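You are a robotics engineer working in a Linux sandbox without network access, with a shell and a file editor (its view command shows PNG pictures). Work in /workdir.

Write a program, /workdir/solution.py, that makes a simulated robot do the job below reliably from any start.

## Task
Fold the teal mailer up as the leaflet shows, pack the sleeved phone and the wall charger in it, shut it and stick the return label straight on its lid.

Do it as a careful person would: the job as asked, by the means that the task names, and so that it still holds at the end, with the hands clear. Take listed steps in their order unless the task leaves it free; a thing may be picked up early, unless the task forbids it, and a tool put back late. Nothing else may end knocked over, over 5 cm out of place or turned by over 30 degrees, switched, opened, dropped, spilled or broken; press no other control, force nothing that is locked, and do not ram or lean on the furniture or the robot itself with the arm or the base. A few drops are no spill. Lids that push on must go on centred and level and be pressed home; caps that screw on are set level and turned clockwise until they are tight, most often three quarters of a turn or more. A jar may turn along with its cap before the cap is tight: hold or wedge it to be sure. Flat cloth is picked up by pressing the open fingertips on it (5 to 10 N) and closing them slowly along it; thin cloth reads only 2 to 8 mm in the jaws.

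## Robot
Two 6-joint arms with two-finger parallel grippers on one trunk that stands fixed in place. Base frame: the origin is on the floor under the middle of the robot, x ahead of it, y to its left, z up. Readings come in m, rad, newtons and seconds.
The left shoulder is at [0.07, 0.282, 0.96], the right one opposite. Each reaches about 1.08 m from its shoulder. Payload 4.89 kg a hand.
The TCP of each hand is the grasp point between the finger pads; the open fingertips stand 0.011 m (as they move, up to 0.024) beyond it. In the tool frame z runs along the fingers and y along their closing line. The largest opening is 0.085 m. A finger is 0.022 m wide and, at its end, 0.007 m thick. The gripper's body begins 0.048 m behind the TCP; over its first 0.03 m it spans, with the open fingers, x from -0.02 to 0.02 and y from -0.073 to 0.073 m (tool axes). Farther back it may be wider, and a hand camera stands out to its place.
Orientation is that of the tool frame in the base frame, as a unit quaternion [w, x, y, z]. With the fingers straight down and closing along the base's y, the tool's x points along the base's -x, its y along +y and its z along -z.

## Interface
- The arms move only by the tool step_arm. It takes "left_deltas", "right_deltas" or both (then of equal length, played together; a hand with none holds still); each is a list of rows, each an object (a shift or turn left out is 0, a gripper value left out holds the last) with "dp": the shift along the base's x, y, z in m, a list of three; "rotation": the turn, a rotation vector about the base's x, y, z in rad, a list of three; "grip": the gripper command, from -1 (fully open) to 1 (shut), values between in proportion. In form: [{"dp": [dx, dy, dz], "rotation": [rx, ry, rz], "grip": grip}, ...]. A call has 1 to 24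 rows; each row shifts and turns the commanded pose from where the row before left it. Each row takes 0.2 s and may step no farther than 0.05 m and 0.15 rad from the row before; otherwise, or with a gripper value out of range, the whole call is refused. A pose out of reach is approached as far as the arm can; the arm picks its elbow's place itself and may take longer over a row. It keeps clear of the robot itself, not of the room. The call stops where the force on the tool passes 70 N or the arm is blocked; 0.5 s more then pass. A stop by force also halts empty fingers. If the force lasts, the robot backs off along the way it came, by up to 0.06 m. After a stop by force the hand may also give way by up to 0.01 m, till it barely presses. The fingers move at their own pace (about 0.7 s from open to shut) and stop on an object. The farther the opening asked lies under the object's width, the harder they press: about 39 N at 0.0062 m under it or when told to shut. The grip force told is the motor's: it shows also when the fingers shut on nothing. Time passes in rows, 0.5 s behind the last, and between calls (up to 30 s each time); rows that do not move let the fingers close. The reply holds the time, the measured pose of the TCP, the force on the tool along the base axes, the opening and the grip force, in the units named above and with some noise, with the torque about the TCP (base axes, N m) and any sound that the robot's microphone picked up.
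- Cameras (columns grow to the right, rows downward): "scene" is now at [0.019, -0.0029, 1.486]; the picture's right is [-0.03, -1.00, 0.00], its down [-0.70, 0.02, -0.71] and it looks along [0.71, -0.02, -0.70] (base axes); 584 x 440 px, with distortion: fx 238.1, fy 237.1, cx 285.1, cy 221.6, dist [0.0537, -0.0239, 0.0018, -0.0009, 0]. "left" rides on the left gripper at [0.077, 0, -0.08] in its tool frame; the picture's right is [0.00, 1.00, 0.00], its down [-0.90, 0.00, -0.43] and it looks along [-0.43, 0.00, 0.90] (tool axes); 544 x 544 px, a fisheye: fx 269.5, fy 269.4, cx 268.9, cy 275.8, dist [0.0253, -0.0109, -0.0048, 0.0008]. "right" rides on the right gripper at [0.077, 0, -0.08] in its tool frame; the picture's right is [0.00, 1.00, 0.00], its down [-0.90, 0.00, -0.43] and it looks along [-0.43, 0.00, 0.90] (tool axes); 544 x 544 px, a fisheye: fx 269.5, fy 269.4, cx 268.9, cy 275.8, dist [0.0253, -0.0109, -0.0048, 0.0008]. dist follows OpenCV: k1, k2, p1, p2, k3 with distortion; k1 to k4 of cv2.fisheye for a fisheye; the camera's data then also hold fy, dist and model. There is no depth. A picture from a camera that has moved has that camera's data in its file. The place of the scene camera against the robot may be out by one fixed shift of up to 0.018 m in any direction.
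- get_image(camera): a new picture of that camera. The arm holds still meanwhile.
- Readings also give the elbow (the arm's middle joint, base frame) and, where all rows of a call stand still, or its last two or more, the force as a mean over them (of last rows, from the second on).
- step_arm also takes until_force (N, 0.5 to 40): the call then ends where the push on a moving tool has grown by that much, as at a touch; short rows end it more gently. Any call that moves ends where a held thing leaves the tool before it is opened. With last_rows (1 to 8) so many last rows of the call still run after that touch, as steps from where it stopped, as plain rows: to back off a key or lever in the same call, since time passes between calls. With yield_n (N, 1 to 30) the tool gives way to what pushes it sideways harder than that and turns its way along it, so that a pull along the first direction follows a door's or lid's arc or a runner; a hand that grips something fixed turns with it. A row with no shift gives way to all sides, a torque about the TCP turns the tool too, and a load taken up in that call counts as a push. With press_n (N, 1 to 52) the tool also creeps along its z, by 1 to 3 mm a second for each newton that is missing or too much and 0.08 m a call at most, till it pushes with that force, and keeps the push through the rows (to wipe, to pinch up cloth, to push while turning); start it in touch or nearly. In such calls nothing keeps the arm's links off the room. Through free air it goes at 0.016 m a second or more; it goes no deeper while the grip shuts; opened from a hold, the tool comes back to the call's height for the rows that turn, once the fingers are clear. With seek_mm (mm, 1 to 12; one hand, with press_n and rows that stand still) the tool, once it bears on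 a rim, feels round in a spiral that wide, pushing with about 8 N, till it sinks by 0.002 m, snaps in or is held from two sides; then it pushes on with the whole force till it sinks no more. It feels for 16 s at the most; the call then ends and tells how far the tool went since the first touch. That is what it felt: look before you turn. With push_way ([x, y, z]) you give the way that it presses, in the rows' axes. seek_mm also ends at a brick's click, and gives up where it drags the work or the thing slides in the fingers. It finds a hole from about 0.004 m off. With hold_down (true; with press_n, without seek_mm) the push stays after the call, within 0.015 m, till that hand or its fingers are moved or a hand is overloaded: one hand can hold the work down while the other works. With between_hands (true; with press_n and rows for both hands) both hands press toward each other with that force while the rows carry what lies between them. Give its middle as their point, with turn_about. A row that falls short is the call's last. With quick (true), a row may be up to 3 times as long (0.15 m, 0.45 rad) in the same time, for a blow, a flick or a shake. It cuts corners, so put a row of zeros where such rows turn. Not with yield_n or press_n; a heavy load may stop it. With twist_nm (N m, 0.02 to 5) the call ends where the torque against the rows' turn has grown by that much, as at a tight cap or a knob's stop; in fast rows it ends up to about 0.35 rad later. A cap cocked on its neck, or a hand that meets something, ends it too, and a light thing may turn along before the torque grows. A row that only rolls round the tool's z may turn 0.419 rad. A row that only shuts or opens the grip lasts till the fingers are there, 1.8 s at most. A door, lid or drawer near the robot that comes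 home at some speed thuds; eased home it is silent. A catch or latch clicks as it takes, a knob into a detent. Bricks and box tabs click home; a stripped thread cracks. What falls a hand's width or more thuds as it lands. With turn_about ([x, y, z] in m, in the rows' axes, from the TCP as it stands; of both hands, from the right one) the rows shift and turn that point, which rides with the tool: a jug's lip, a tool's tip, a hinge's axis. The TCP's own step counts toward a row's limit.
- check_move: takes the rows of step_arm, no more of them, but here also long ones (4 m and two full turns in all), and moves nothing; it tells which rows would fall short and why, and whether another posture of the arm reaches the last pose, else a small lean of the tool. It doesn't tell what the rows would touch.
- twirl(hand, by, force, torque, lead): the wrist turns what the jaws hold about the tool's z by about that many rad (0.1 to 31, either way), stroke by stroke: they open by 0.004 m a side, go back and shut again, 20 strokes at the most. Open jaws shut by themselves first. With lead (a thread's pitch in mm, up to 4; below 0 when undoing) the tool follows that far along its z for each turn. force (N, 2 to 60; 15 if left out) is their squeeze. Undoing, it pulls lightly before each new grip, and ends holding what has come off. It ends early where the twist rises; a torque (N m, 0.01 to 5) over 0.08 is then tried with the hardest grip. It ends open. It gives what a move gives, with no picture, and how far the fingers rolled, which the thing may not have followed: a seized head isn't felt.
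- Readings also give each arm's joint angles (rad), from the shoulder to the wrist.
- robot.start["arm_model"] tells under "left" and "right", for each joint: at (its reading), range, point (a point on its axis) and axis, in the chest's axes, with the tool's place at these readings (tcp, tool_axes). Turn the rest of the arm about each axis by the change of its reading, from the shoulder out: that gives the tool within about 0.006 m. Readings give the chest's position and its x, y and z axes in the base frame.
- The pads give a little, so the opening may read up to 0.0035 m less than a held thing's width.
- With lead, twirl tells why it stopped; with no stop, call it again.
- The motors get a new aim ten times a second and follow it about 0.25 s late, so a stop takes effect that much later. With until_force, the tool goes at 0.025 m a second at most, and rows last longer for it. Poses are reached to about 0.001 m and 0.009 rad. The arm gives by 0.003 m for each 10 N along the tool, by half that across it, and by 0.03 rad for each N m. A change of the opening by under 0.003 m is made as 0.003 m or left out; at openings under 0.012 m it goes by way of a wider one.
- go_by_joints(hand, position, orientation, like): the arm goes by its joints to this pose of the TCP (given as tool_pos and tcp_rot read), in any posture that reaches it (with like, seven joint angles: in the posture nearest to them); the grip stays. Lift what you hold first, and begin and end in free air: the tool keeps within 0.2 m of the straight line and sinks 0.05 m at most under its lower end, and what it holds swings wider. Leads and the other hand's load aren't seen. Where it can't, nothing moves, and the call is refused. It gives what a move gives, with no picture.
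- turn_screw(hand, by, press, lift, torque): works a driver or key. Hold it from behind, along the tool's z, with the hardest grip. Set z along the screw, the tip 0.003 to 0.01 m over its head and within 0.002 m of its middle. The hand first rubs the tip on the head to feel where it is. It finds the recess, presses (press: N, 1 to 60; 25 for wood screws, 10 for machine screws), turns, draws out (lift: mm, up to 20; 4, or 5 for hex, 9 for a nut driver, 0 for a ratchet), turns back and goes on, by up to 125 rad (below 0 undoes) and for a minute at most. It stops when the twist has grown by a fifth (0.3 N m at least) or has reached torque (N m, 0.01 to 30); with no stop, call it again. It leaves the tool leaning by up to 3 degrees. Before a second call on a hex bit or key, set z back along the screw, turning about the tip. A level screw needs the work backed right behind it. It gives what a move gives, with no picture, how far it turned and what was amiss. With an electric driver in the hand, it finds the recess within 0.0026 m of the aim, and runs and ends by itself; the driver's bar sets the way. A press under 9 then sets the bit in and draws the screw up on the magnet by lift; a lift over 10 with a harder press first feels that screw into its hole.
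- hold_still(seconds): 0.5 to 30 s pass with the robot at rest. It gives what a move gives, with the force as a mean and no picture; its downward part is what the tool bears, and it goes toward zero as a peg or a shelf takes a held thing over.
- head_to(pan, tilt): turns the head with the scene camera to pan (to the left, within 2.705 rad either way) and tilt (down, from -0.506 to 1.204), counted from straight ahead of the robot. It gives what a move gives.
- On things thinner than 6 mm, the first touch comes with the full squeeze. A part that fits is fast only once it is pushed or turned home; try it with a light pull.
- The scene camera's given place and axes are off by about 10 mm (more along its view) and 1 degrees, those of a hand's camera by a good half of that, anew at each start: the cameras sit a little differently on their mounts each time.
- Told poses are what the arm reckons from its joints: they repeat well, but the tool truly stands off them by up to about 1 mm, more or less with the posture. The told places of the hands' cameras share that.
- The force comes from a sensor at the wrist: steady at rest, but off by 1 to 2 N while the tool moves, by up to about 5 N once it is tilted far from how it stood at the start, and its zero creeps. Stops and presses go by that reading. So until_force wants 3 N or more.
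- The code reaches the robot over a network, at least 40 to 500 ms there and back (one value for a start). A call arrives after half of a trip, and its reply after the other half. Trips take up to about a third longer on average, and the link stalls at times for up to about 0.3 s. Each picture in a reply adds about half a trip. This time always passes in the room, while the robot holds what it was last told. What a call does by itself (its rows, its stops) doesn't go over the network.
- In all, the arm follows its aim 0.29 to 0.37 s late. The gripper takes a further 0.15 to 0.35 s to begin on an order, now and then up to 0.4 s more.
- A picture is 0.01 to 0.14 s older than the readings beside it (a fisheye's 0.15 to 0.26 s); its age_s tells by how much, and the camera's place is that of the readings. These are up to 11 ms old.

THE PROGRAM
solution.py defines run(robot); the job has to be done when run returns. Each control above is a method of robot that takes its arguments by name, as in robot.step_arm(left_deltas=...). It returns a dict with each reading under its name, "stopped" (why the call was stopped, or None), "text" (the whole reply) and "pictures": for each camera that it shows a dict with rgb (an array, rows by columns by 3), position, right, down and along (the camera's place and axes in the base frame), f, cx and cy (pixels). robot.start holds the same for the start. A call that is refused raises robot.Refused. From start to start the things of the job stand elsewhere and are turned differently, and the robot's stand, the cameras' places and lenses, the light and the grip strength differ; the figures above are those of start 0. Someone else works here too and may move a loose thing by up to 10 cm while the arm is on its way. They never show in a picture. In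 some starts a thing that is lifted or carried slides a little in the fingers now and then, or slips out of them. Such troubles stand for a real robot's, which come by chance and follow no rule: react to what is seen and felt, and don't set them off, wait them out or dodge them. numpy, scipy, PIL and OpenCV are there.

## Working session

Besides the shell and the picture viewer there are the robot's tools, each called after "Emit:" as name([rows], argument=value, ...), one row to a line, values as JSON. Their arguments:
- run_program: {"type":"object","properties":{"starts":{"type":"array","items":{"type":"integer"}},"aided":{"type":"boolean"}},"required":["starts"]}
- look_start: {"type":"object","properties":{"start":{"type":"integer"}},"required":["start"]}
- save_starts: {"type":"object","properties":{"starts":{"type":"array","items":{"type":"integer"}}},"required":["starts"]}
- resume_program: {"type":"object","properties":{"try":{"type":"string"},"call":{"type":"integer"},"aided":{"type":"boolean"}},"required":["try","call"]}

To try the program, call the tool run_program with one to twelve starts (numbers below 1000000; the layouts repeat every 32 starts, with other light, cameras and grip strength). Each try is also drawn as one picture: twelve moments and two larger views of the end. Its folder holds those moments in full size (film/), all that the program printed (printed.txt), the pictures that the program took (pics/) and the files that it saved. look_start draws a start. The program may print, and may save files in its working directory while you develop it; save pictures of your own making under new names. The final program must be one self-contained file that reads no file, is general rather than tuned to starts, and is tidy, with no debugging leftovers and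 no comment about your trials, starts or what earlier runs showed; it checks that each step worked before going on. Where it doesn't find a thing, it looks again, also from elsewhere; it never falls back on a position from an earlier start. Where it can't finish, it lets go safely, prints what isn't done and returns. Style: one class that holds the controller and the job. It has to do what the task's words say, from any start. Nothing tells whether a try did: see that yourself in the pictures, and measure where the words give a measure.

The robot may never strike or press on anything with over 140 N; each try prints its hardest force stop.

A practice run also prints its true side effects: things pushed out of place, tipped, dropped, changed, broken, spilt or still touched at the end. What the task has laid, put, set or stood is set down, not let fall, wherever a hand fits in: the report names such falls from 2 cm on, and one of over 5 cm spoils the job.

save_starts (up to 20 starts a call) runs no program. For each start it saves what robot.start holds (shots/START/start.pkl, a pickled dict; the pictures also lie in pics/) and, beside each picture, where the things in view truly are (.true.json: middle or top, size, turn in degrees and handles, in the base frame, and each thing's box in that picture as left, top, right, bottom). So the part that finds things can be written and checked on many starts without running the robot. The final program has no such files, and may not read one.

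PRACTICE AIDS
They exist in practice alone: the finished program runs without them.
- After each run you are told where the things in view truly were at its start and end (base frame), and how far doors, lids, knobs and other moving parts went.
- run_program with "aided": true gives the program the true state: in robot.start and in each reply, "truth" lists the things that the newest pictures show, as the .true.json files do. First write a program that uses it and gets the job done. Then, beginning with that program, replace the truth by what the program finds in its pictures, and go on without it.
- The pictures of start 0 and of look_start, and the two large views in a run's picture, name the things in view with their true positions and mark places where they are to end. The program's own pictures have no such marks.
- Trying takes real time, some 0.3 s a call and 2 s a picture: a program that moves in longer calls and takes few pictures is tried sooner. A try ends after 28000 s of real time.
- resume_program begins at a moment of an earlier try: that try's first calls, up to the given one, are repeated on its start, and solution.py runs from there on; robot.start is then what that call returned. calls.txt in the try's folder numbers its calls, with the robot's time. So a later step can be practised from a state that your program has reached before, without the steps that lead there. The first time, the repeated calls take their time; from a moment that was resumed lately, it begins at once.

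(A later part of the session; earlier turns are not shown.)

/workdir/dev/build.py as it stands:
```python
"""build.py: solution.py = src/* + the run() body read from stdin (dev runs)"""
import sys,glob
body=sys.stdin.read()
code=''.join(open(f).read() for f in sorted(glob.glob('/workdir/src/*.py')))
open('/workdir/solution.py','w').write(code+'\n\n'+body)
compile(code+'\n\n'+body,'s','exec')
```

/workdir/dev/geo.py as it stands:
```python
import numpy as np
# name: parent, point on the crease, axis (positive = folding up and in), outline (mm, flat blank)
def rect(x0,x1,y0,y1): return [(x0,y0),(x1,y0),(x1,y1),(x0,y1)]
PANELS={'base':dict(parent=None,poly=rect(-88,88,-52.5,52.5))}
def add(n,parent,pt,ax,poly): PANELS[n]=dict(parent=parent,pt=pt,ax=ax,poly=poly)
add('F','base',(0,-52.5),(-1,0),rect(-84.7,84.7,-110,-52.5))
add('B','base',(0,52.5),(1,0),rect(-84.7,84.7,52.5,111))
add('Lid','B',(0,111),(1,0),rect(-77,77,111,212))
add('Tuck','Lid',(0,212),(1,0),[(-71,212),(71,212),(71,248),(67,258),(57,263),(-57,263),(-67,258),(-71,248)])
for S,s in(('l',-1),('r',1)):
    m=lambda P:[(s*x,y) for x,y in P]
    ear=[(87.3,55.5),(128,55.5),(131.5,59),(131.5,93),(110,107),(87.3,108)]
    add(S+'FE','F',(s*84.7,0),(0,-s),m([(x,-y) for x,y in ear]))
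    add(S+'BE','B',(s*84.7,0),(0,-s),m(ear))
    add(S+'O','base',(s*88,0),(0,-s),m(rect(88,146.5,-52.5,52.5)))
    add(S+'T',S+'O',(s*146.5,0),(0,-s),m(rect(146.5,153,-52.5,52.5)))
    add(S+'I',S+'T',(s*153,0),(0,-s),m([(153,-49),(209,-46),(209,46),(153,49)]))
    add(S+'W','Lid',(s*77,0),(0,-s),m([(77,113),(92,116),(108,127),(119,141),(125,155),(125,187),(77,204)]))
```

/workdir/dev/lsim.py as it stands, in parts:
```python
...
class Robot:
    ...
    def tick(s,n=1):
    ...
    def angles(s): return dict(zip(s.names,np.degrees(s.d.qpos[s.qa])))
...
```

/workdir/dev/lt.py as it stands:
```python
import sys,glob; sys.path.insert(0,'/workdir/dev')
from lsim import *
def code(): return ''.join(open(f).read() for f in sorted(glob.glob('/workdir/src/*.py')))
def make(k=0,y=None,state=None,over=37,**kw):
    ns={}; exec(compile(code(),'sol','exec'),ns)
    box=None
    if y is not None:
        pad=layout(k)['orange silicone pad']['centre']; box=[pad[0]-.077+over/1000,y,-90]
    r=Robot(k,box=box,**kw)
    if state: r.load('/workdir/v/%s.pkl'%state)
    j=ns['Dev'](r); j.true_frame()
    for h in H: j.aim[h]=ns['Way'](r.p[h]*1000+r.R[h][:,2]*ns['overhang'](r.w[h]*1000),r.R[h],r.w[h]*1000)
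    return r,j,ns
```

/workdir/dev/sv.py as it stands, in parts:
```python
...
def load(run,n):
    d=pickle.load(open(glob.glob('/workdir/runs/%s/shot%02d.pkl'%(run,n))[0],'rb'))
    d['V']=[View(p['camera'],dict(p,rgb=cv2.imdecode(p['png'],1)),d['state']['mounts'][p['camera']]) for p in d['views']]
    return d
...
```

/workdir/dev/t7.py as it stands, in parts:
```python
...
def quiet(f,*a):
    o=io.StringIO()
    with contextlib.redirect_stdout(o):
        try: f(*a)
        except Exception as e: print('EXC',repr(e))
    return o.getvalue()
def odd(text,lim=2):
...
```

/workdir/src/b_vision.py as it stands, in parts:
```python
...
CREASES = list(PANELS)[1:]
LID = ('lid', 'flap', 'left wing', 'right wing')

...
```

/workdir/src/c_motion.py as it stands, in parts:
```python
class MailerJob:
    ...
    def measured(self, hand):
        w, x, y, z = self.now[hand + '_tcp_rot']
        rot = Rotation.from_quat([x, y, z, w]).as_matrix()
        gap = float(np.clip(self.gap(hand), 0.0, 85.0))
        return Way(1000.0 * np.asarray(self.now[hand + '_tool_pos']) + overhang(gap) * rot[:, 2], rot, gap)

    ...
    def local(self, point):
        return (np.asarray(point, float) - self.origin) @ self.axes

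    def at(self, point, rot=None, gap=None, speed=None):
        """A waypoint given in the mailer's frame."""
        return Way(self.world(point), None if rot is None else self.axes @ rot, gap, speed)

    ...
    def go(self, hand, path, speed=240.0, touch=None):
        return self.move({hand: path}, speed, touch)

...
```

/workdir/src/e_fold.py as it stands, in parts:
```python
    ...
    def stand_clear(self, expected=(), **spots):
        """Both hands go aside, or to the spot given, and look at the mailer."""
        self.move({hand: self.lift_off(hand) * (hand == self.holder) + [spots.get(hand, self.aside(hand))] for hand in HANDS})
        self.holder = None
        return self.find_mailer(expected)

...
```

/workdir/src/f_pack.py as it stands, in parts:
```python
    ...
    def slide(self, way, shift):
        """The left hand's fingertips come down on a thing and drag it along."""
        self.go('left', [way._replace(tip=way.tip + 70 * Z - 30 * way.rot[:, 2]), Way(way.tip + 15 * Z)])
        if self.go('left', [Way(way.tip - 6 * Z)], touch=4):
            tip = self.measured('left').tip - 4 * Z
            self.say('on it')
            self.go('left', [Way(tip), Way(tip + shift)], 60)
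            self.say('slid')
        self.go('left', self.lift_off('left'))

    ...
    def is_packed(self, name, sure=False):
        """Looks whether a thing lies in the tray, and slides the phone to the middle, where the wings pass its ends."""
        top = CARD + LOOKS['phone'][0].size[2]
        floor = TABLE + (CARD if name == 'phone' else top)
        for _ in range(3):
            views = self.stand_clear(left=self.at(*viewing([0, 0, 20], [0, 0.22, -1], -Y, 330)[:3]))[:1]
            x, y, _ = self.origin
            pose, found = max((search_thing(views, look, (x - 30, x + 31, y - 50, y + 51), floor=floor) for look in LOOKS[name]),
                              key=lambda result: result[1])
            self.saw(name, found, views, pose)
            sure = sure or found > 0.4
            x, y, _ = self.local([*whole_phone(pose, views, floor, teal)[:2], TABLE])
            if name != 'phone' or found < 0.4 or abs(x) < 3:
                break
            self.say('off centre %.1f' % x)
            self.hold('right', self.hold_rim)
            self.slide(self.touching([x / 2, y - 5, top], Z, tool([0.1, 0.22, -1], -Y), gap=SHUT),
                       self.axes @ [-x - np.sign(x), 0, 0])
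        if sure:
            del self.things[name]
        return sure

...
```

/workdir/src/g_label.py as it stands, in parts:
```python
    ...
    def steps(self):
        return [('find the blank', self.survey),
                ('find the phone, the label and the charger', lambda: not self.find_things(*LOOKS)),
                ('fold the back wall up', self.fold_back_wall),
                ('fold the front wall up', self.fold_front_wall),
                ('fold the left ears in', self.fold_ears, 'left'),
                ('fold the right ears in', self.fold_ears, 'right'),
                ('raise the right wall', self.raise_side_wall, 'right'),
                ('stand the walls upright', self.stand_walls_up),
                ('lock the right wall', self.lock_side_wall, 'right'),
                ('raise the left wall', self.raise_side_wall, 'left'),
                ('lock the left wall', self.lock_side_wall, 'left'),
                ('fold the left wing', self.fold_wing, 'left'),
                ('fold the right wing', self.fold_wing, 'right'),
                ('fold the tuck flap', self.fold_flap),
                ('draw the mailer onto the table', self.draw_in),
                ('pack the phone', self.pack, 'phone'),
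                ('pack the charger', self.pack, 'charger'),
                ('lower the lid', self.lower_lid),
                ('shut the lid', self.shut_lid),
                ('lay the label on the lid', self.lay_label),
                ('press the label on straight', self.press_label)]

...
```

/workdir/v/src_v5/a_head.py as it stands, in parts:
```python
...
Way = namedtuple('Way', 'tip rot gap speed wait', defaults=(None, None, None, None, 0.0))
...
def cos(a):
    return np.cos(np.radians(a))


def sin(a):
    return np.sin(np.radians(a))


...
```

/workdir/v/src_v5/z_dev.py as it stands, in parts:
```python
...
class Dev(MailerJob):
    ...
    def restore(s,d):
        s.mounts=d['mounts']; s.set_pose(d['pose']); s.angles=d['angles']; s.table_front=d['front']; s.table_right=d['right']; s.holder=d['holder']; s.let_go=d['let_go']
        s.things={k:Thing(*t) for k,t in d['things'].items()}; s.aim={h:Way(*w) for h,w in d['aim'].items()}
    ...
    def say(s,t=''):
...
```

```bash
cd /workdir/dev; grep -n "def \|rest\b" lsim.py | head -50; sed -n 60,103p lsim.py
```

```text
14:def fm(a): return ' '.join('%.5f'%x for x in np.ravel(a))
15:def build(L):
17:    def mesh(n,V): meshes.append(f'<mesh name="{n}" vertex="{fm(np.array(V)/1000)}"/>'); return n
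18:    def prism(n,poly,z0,z1): return mesh(n,[(x,y,z) for x,y in poly for z in(z0,z1)])
19:    def panel(n,org):
30:    def hand(h):
45:    def item(n,size,m,c,more='',dx=0): return f'<body name="{n}" pos="{fm([*L[n][:2],ZT+size[2]/2])}" euler="0 0 {L[n][2]}"><freejoint/><geom name="{n}" type="box" pos="{dx} 0 0" size="{fm(np.array(size)/2)}" mass="{m}" rgba="{c} 1" contype="8" conaffinity="15"/>{more}</body>'
58:def q_of_w(w): return np.radians(40.06)-np.arcsin((w/2-0.0055)/0.0575)
59:def w_of_q(q): return 2*(0.0055+0.0575*np.sin(np.radians(40.06)-q))
60:def segdist(a,b,c,d):
66:    def __init__(s,k=0,setf=1.0,box=None,camerr=0,seed=0):
81:    def aim(s,h,p,R):
83:    def tick(s,n=1):
103:    def pose(s,h): b=s.d.body(h+'tcp'); return b.xpos.copy(),b.xmat.reshape(3,3).copy()
104:    def force(s,h):
106:    def check(s):
110:            def note(n,v): s.worst[n]=max(s.worst.get(n,-9),v)
117:    def report(s):
120:    def angles(s): return dict(zip(s.names,np.degrees(s.d.qpos[s.qa])))
121:    def truth(s):
128:    def reply(s,stopped):
136:    def step_arm(s,left_deltas=None,right_deltas=None,until_force=None,quick=False):
161:    def hold_still(s,seconds): s.tick(int(seconds/.02)+5); return s.reply(None)
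162:    def render(s,pos,dirs,group=None,maxd=5):
167:    def get_image(s,camera):
177:    def view(s,az=-60,el=35,dist=.75,size=330,at=None,fov=.36):
184:    def sheet(s,path,frames=None,n=12,cols=4,views=((-35,30),),**kw):
192:    def save(s,path):
194:    def load(s,path):
def segdist(a,b,c,d):
    t=np.linspace(0,1,12)[:,None]; P=a+(b-a)*t; e=d-c; u=np.clip((P-c)@e/(e@e),0,1)[:,None]; return np.linalg.norm(P-c-u*e,axis=1).min()
LIM=np.array([[-2.97,2.97],[-1.66,1.95],[.035,2.86],[-1.15,4.76],[-2.97,2.97],[-3.05,3.05]])
class Refused(Exception): pass
class Robot:
    Refused=Refused
    def __init__(s,k=0,setf=1.0,box=None,camerr=0,seed=0):
        T=layout(k); pad=T.get('orange silicone pad',{'centre':[0.707,0.423]})['centre']
        g=lambda n:[*T[n]['centre'][:2],T[n]['yaw']]
        lb=g('return label'); a=np.radians(lb[2]); blk=[lb[0]-np.sin(a)*.0175,lb[1]+np.cos(a)*.0175,lb[2]]
        s.L=dict(edge=(pad[0]-.077,pad[1]-.8),box=box or g('teal mailer'),phone=g('sleeved phone'),charger=g('wall charger'),block=blk,label=lb)
        s.m=m=mujoco.MjModel.from_xml_string(build(s.L)); s.d=mujoco.MjData(m); s.setf=setf
        s.st=pickle.load(open(f'/workdir/shots/{k}/start.pkl','rb'))
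        s.names=[n for n in PANELS if n!='base']; s.jid=np.array([m.joint('j'+n).id for n in s.names]); s.qa=m.jnt_qposadr[s.jid]
        s.len=np.array([CLEN.get(n,CLEN.get(n[1:])) for n in s.names])/169; s.tm=np.zeros(len(s.names)); s.c=s.tm+.54; s.t0=s.tm*0
        s.p={};s.R={};s.w={};s.wa={};s.worst={};s.touch={};s.film=[];s.film_dt=None;s.next_film=0;s.latched={}
        for h in H:
            q=s.st[h+'_tcp_rot']; s.p[h]=np.array(s.st[h+'_tool_pos']); s.R[h]=Rot.from_quat([*q[1:],q[0]]).as_matrix(); s.w[h]=s.wa[h]=.085
            s.aim(h,s.p[h],s.R[h]); a=m.joint(h+'s0').qposadr[0]; s.d.qpos[a:a+7]=m.qpos_spring[a:a+7]
        rng=np.random.default_rng(seed); s.cerr={h:(rng.normal(size=3)*.003*camerr,rng.normal(size=3)*.005*camerr) for h in H+('scene',)}
        s.pictures=False; s.tick(5); s.start=s.reply(None); s.start['arm_model']=s.st['arm_model']; s.start['pictures']=s.st['pictures']
    def aim(s,h,p,R):
        a=s.m.joint(h+'s0').qposadr[0]; q=Rot.from_matrix(R).as_quat(); s.m.qpos_spring[a:a+7]=[*(p-R[:,2]*ROOT),q[3],*q[:3]]
    def tick(s,n=1):
        m,d=s.m,s.d
        for i in range(n):
            th=np.degrees(d.qpos[s.qa]); rev=np.sign(th)!=np.sign(s.t0+1e-9)
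            s.tm=np.maximum(s.tm,np.abs(th)); on=np.abs(th)>s.tm-8; s.c+=on*(.62-s.c)*.02/2.5
            full=np.maximum(s.c*s.setf*(np.abs(th)-10)-12,0)*np.sign(th); sb=np.maximum(s.tm-np.maximum(s.c*s.setf*(s.tm-10)-12,0),10)
            s.t0=np.where((np.abs(full)>np.abs(s.t0))&(np.abs(th)>=s.tm-8),full,s.t0); s.t0=np.clip(s.t0,th-sb,th+sb)
            m.jnt_stiffness[s.jid]=s.len*np.interp(s.tm,[10,45,130],[.14,.19,.17])/np.radians(sb); m.qpos_spring[s.qa]=np.radians(s.t0)
            for S in 'lr':
                i3=[s.names.index(S+x) for x in 'OTI']
                if abs(th[i3[0]]-90)<4 and th[i3[1]]+th[i3[2]]>176 and S not in s.latched: s.latched[S]=d.time; s.sound=True
                if S in s.latched: m.jnt_stiffness[s.jid[i3]]=8; m.qpos_spring[s.qa[i3]]=np.pi/2
            for j,h in enumerate(H):
                s.wa[h]+=np.clip(s.w[h]-s.wa[h],-.0024,.0024); d.ctrl[j]=q_of_w(s.wa[h])+(.05 if s.wa[h]<1e-4 else 0)
            mujoco.mj_step(m,d,nstep=20)
            for c in range(d.ncon):
                a,b=sorted((m.geom(d.contact.geom1[c]).name,m.geom(d.contact.geom2[c]).name),key=lambda x:not x.startswith(H)) if int(d.time*50)%3==0 else ('','')
                if a.startswith(H):
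                    f=np.zeros(6); mujoco.mj_contactForce(m,d,c,f); k=(a.rstrip('ab') if 'cam' not in a else a,b.rstrip('ab') if b.startswith(H) else b); s.touch[k]=max(s.touch.get(k,0),f[0])
            if s.film_dt and d.time>=s.next_film: s.film.append((d.time,d.qpos.copy())); s.next_film=d.time+s.film_dt
    def pose(s,h): b=s.d.body(h+'tcp'); return b.xpos.copy(),b.xmat.reshape(3,3).copy()
```

```bash
cd /workdir/dev; cp ../v/p_*.pkl ../v/states.pkl ../v/k0/; cat > /tmp/c.py <<'E'
import sys; sys.path.insert(0,'/workdir/dev')
from t7 import *
def vis(first):
    r,j,ns=make(0,camerr=1,state='k0/p_'+first.replace(' ','_')); r.pictures=True; j.states=pickle.load(open('/workdir/v/k0/states.pkl','rb')); j.restore(j.states[first]); return r,j,ns
def show(t): print('\n'.join(l[:150] for l in t.split('\n') if 'saw' in l or 'off c' in l or 'slid' in l or 'EXC' in l), odd(t))
def setang(r,n,a):
    i=r.names.index(n); r.d.qpos[r.qa[i]]=np.radians(a); r.t0[i]=a; r.tm[i]=max(a+5,150); r.tick(10)
for a in (71,80):
    r,j,ns=vis('fold the tuck flap'); setang(r,'rW',a); s=1
    show(quiet(lambda:j.stand_clear({'lid':-18.,'right wing':95.},right=j.at(*ns['viewing']([s*80,45,110],[-s*.1,.6,-.8],-ns['Y'],290)[:3]))))
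for dx in (9,-7):
    r,j,ns=vis('pack the charger'); a=r.m.jnt_qposadr[r.m.body('phone').jntadr[0]]; r.d.qpos[a:a+3]+=j.axes[:,0]*dx/1000; j.things['phone']=0
    show(quiet(j.is_packed,'phone')); print(j.local(np.array(j.T['sleeved phone']['centre'])*1000))
for a in (78,83):
    r,j,ns=vis('lay the label on the lid'); setang(r,'Lid',a); r.tick=lambda n=1,t=r.tick:(t(n),r.d.qpos.__setitem__(r.qa[r.names.index('Lid')],np.radians(a)),__import__('mujoco').mj_forward(r.m,r.d))
    j.angles['flap']=80; cos,sin=ns['cos'],ns['sin']
    show(quiet(lambda:j.stand_clear({'lid':90.},right=j.at([195,40,65],ns['tool']([-cos(35),0,-sin(35)],-ns['Y']),1.5))))
E
python3 /tmp/c.py
```

```text
      saw mailer q0.87 [lr] err [ 1.  -0.7] 0.2 lid -18(-19) left wing 95(100) right wing 68(71) 
      saw mailer q0.87 [lr] err [ 1.  -0.7] 0.2 lid -18(-19) left wing 95(100) right wing 77(80) 
      saw mailer q0.81 [lr] err [-0.  -2.1] 0.1 lid -19(-22) left wing 95(98) right wing 95(98) flap 45(50)
      saw mailer q0.80 [lr] err [-0.1 -2.1] 0.1 lid -19(-22) left wing 95(98) right wing 94(98) flap 45(50)
      saw phone q0.57 [l] err [ 1.1 -1. ] 0.9
375.7 #4 off centre 6.7: F=86 B=91 Lid=-22 Tuck=50 lFE=89 lBE=89 lO=89 lT=84 lI=89 lW=98 rFE=89 rBE=89 rO=89 rT=84 rI=89 rW=98 box(0 2 y-0 t0) l(1 27 
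      saw mailer q0.85 [lr] err [ 0.2 -1.2] 0.0 lid -20(-22) left wing 94(98) right wing 94(98) flap 45(50)
388.4 #12 slid:  box(-3 1 y-0 t0) l(3 -6 21)F(5 -1 13)w1 r(93 5 58)F(4 0 22)w1
      saw mailer q0.84 [lr] err [ 0.4 -2.4] 0.1 lid -19(-22) left wing 94(97) right wing 95(98) flap 45(50)
      saw mailer q0.84 [lr] err [ 0.1 -2.4] 0.1 lid -19(-22) left wing 94(97) right wing 94(98) flap 45(50)
      saw phone q0.60 [l] err [-0.5 -1. ] -1.5
393.7 #17 off centre 3.4:  box(-0 2 y-0 t0) l(3 28 255)F(0 0 0)w2 r(109 -44 255)F(0 0 0)w2
      saw mailer q0.86 [lr] err [ 0.2 -1. ] 0.1 lid -20(-22) left wing 93(97) right wing 94(97) flap 45(50)
406.3 #25 slid:  box(-3 1 y-0 t0) l(1 -6 21)F(2 -1 14)w1 r(93 5 58)F(4 0 22)w1
      saw mailer q0.82 [lr] err [ 0.1 -2.5] 0.0 lid -19(-22) left wing 93(97) right wing 93(97) flap 46(50)
      saw mailer q0.81 [lr] err [-0.1 -2.6] 0.1 lid -19(-22) left wing 94(97) right wing 93(97) flap 46(50)
      saw phone q0.63 [l] err [-0.7 -0.6] -2.2 
[ 3.6  0.4 11.3]
      saw mailer q0.82 [lr] err [ 0. -2.] 0.1 lid -19(-22) left wing 95(98) right wing 95(98) flap 45(50)
      saw mailer q0.81 [lr] err [-0.  -2.1] 0.1 lid -19(-22) left wing 95(98) right wing 94(98) flap 45(50)
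      saw phone q0.59 [l] err [ 1.8 -1.4] 0.9
375.7 #4 off centre -7.9: F=86 B=91 Lid=-22 Tuck=50 lFE=89 lBE=89 lO=89 lT=84 lI=89 lW=98 rFE=89 rBE=89 rO=89 rT=84 rI=89 rW=98 box(-0 2 y-0 t0) l(1 2
      saw mailer q0.86 [lr] err [ 0.2 -1.2] 0.0 lid -20(-22) left wing 94(98) right wing 94(98) flap 45(50)
388.4 #12 slid:  box(-2 1 y-0 t0) l(-2 -6 21)F(-7 -1 14)w2 r(93 5 58)F(5 0 22)w1
      saw mailer q0.82 [lr] err [ 0.2 -2.3] 0.1 lid -19(-22) left wing 94(97) right wing 94(98) flap 45(50)
      saw mailer q0.81 [lr] err [ 0.1 -2.4] 0.1 lid -19(-22) left wing 94(97) right wing 94(98) flap 45(50)
      saw phone q0.53 [l] err [-1.  -1.1] -0.8
393.7 #17 off centre -7.7:  box(-0 2 y-0 t0) l(3 28 255)F(0 0 0)w2 r(108 -44 255)F(0 0 0)w2
      saw mailer q0.86 [lr] err [ 0.2 -1.2] 0.2 lid -20(-22) left wing 93(97) right wing 94(97) flap 46(50)
406.3 #25 slid:  box(-2 1 y-0 t0) l(-3 -6 20)F(-7 -1 15)w2 r(93 5 58)F(5 0 22)w1
      saw mailer q0.82 [lr] err [ 0.1 -2.6] 0.1 lid -19(-22) left wing 94(97) right wing 93(97) flap 46(50)
      saw mailer q0.85 [lr] err [ 0.1 -2.6] 0.1 lid -19(-22) left wing 94(97) right wing 93(97) flap 45(50)
      saw phone q0.57 [l] err [ 1.8 -1.2] 0.8 
[-3.9  0.6 11.3]
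      saw mailer q0.84 [lr] err [ 0.7 -1.1] -0.0 lid 79(78) left wing 93(96) right wing 94(96) flap 59(58)
      saw mailer q0.83 [lr] err [ 0.7 -1. ] -0.1 lid 79(78) left wing 93(96) right wing 94(96) flap 59(58) 
      saw mailer q0.82 [lr] err [ 0.6 -1.8] 0.5 lid 84(83) left wing 93(96) right wing 94(96) flap 88(94)
      saw mailer q0.89 [lr] err [ 0.6 -1.1] 0.3 lid 84(83) left wing 93(96) right wing 94(96) flap 88(94) 
```

```bash
cd /workdir; python3 - <<'E'
p='src/f_pack.py'; s=open(p).read()
old=s[s.index("            tip = self.measured('left').tip - 4 * Z\n            self.say('on it')"):s.index("            self.say('slid')")]
new='''            self.go('left', [Way(self.measured('left').tip - 4 * Z)])
            self.say('on it')
            goal = self.measured('left').tip + shift
            for _ in range(3):          # the arm gives under the friction
                self.go('left', [Way(self.aim['left'].tip + (goal - self.measured('left').tip) * [1, 1, 0])], 60)
'''
s=s.replace(old,new).replace("self.axes @ [-x - np.sign(x), 0, 0])","self.axes @ [-x, 0, 0])")
open(p,'w').write(s)
E
cd dev; sed -i 's/for a in (71,80)/for a in ()/; s/for a in (78,83)/for a in ()/' /tmp/c.py; python3 /tmp/c.py | grep -v "saw mailer" | cut -c1-130
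```

```text
      saw phone q0.57 [l] err [ 1.1 -1. ] 0.9
375.7 #4 off centre 6.7: F=86 B=91 Lid=-22 Tuck=50 lFE=89 lBE=89 lO=89 lT=84 lI=89 lW=98 rFE=89 rBE=89 rO=89 rT=84 rI=89 rW=98 box
390.6 #15 slid:  box(-4 1 y-0 t0) phone(-2 -1 11 y2 t0) l(-3 -5 21)F(6 -0 13)w1 r(92 5 57)F(4 0 21)w1
      saw phone q0.61 [l] err [ 1.6 -1. ] -1.7 
[-1.1  0.1 11.3]
      saw phone q0.59 [l] err [ 1.8 -1.4] 0.9
375.7 #4 off centre -7.9: F=86 B=91 Lid=-22 Tuck=50 lFE=89 lBE=89 lO=89 lT=84 lI=89 lW=98 rFE=89 rBE=89 rO=89 rT=84 rI=89 rW=98 bo
390.6 #15 slid:  box(-2 1 y0 t0) phone(-5 -1 11 y2 t0) l(5 -5 21)F(-7 0 14)w2 r(94 5 57)F(5 0 22)w1
      saw phone q0.57 [l] err [ 1.8 -0.6] -1.3 
[-0.8  0.  11.3]
```

```bash
cd /workdir; cat v/body.py; python3 dev/build.py < v/body.py; cp -r src v/src_v6
```

```text
def run(robot):
    import sys,traceback
    out=sys.stdout; sys.stdout=open('log.txt','w',buffering=1)
    try: Dev(robot).run()
    except Exception: traceback.print_exc(file=sys.stdout); out.write('exception\n')
    sys.stdout=out; print(open('log.txt').read().split('\n')[-2][:200])
```

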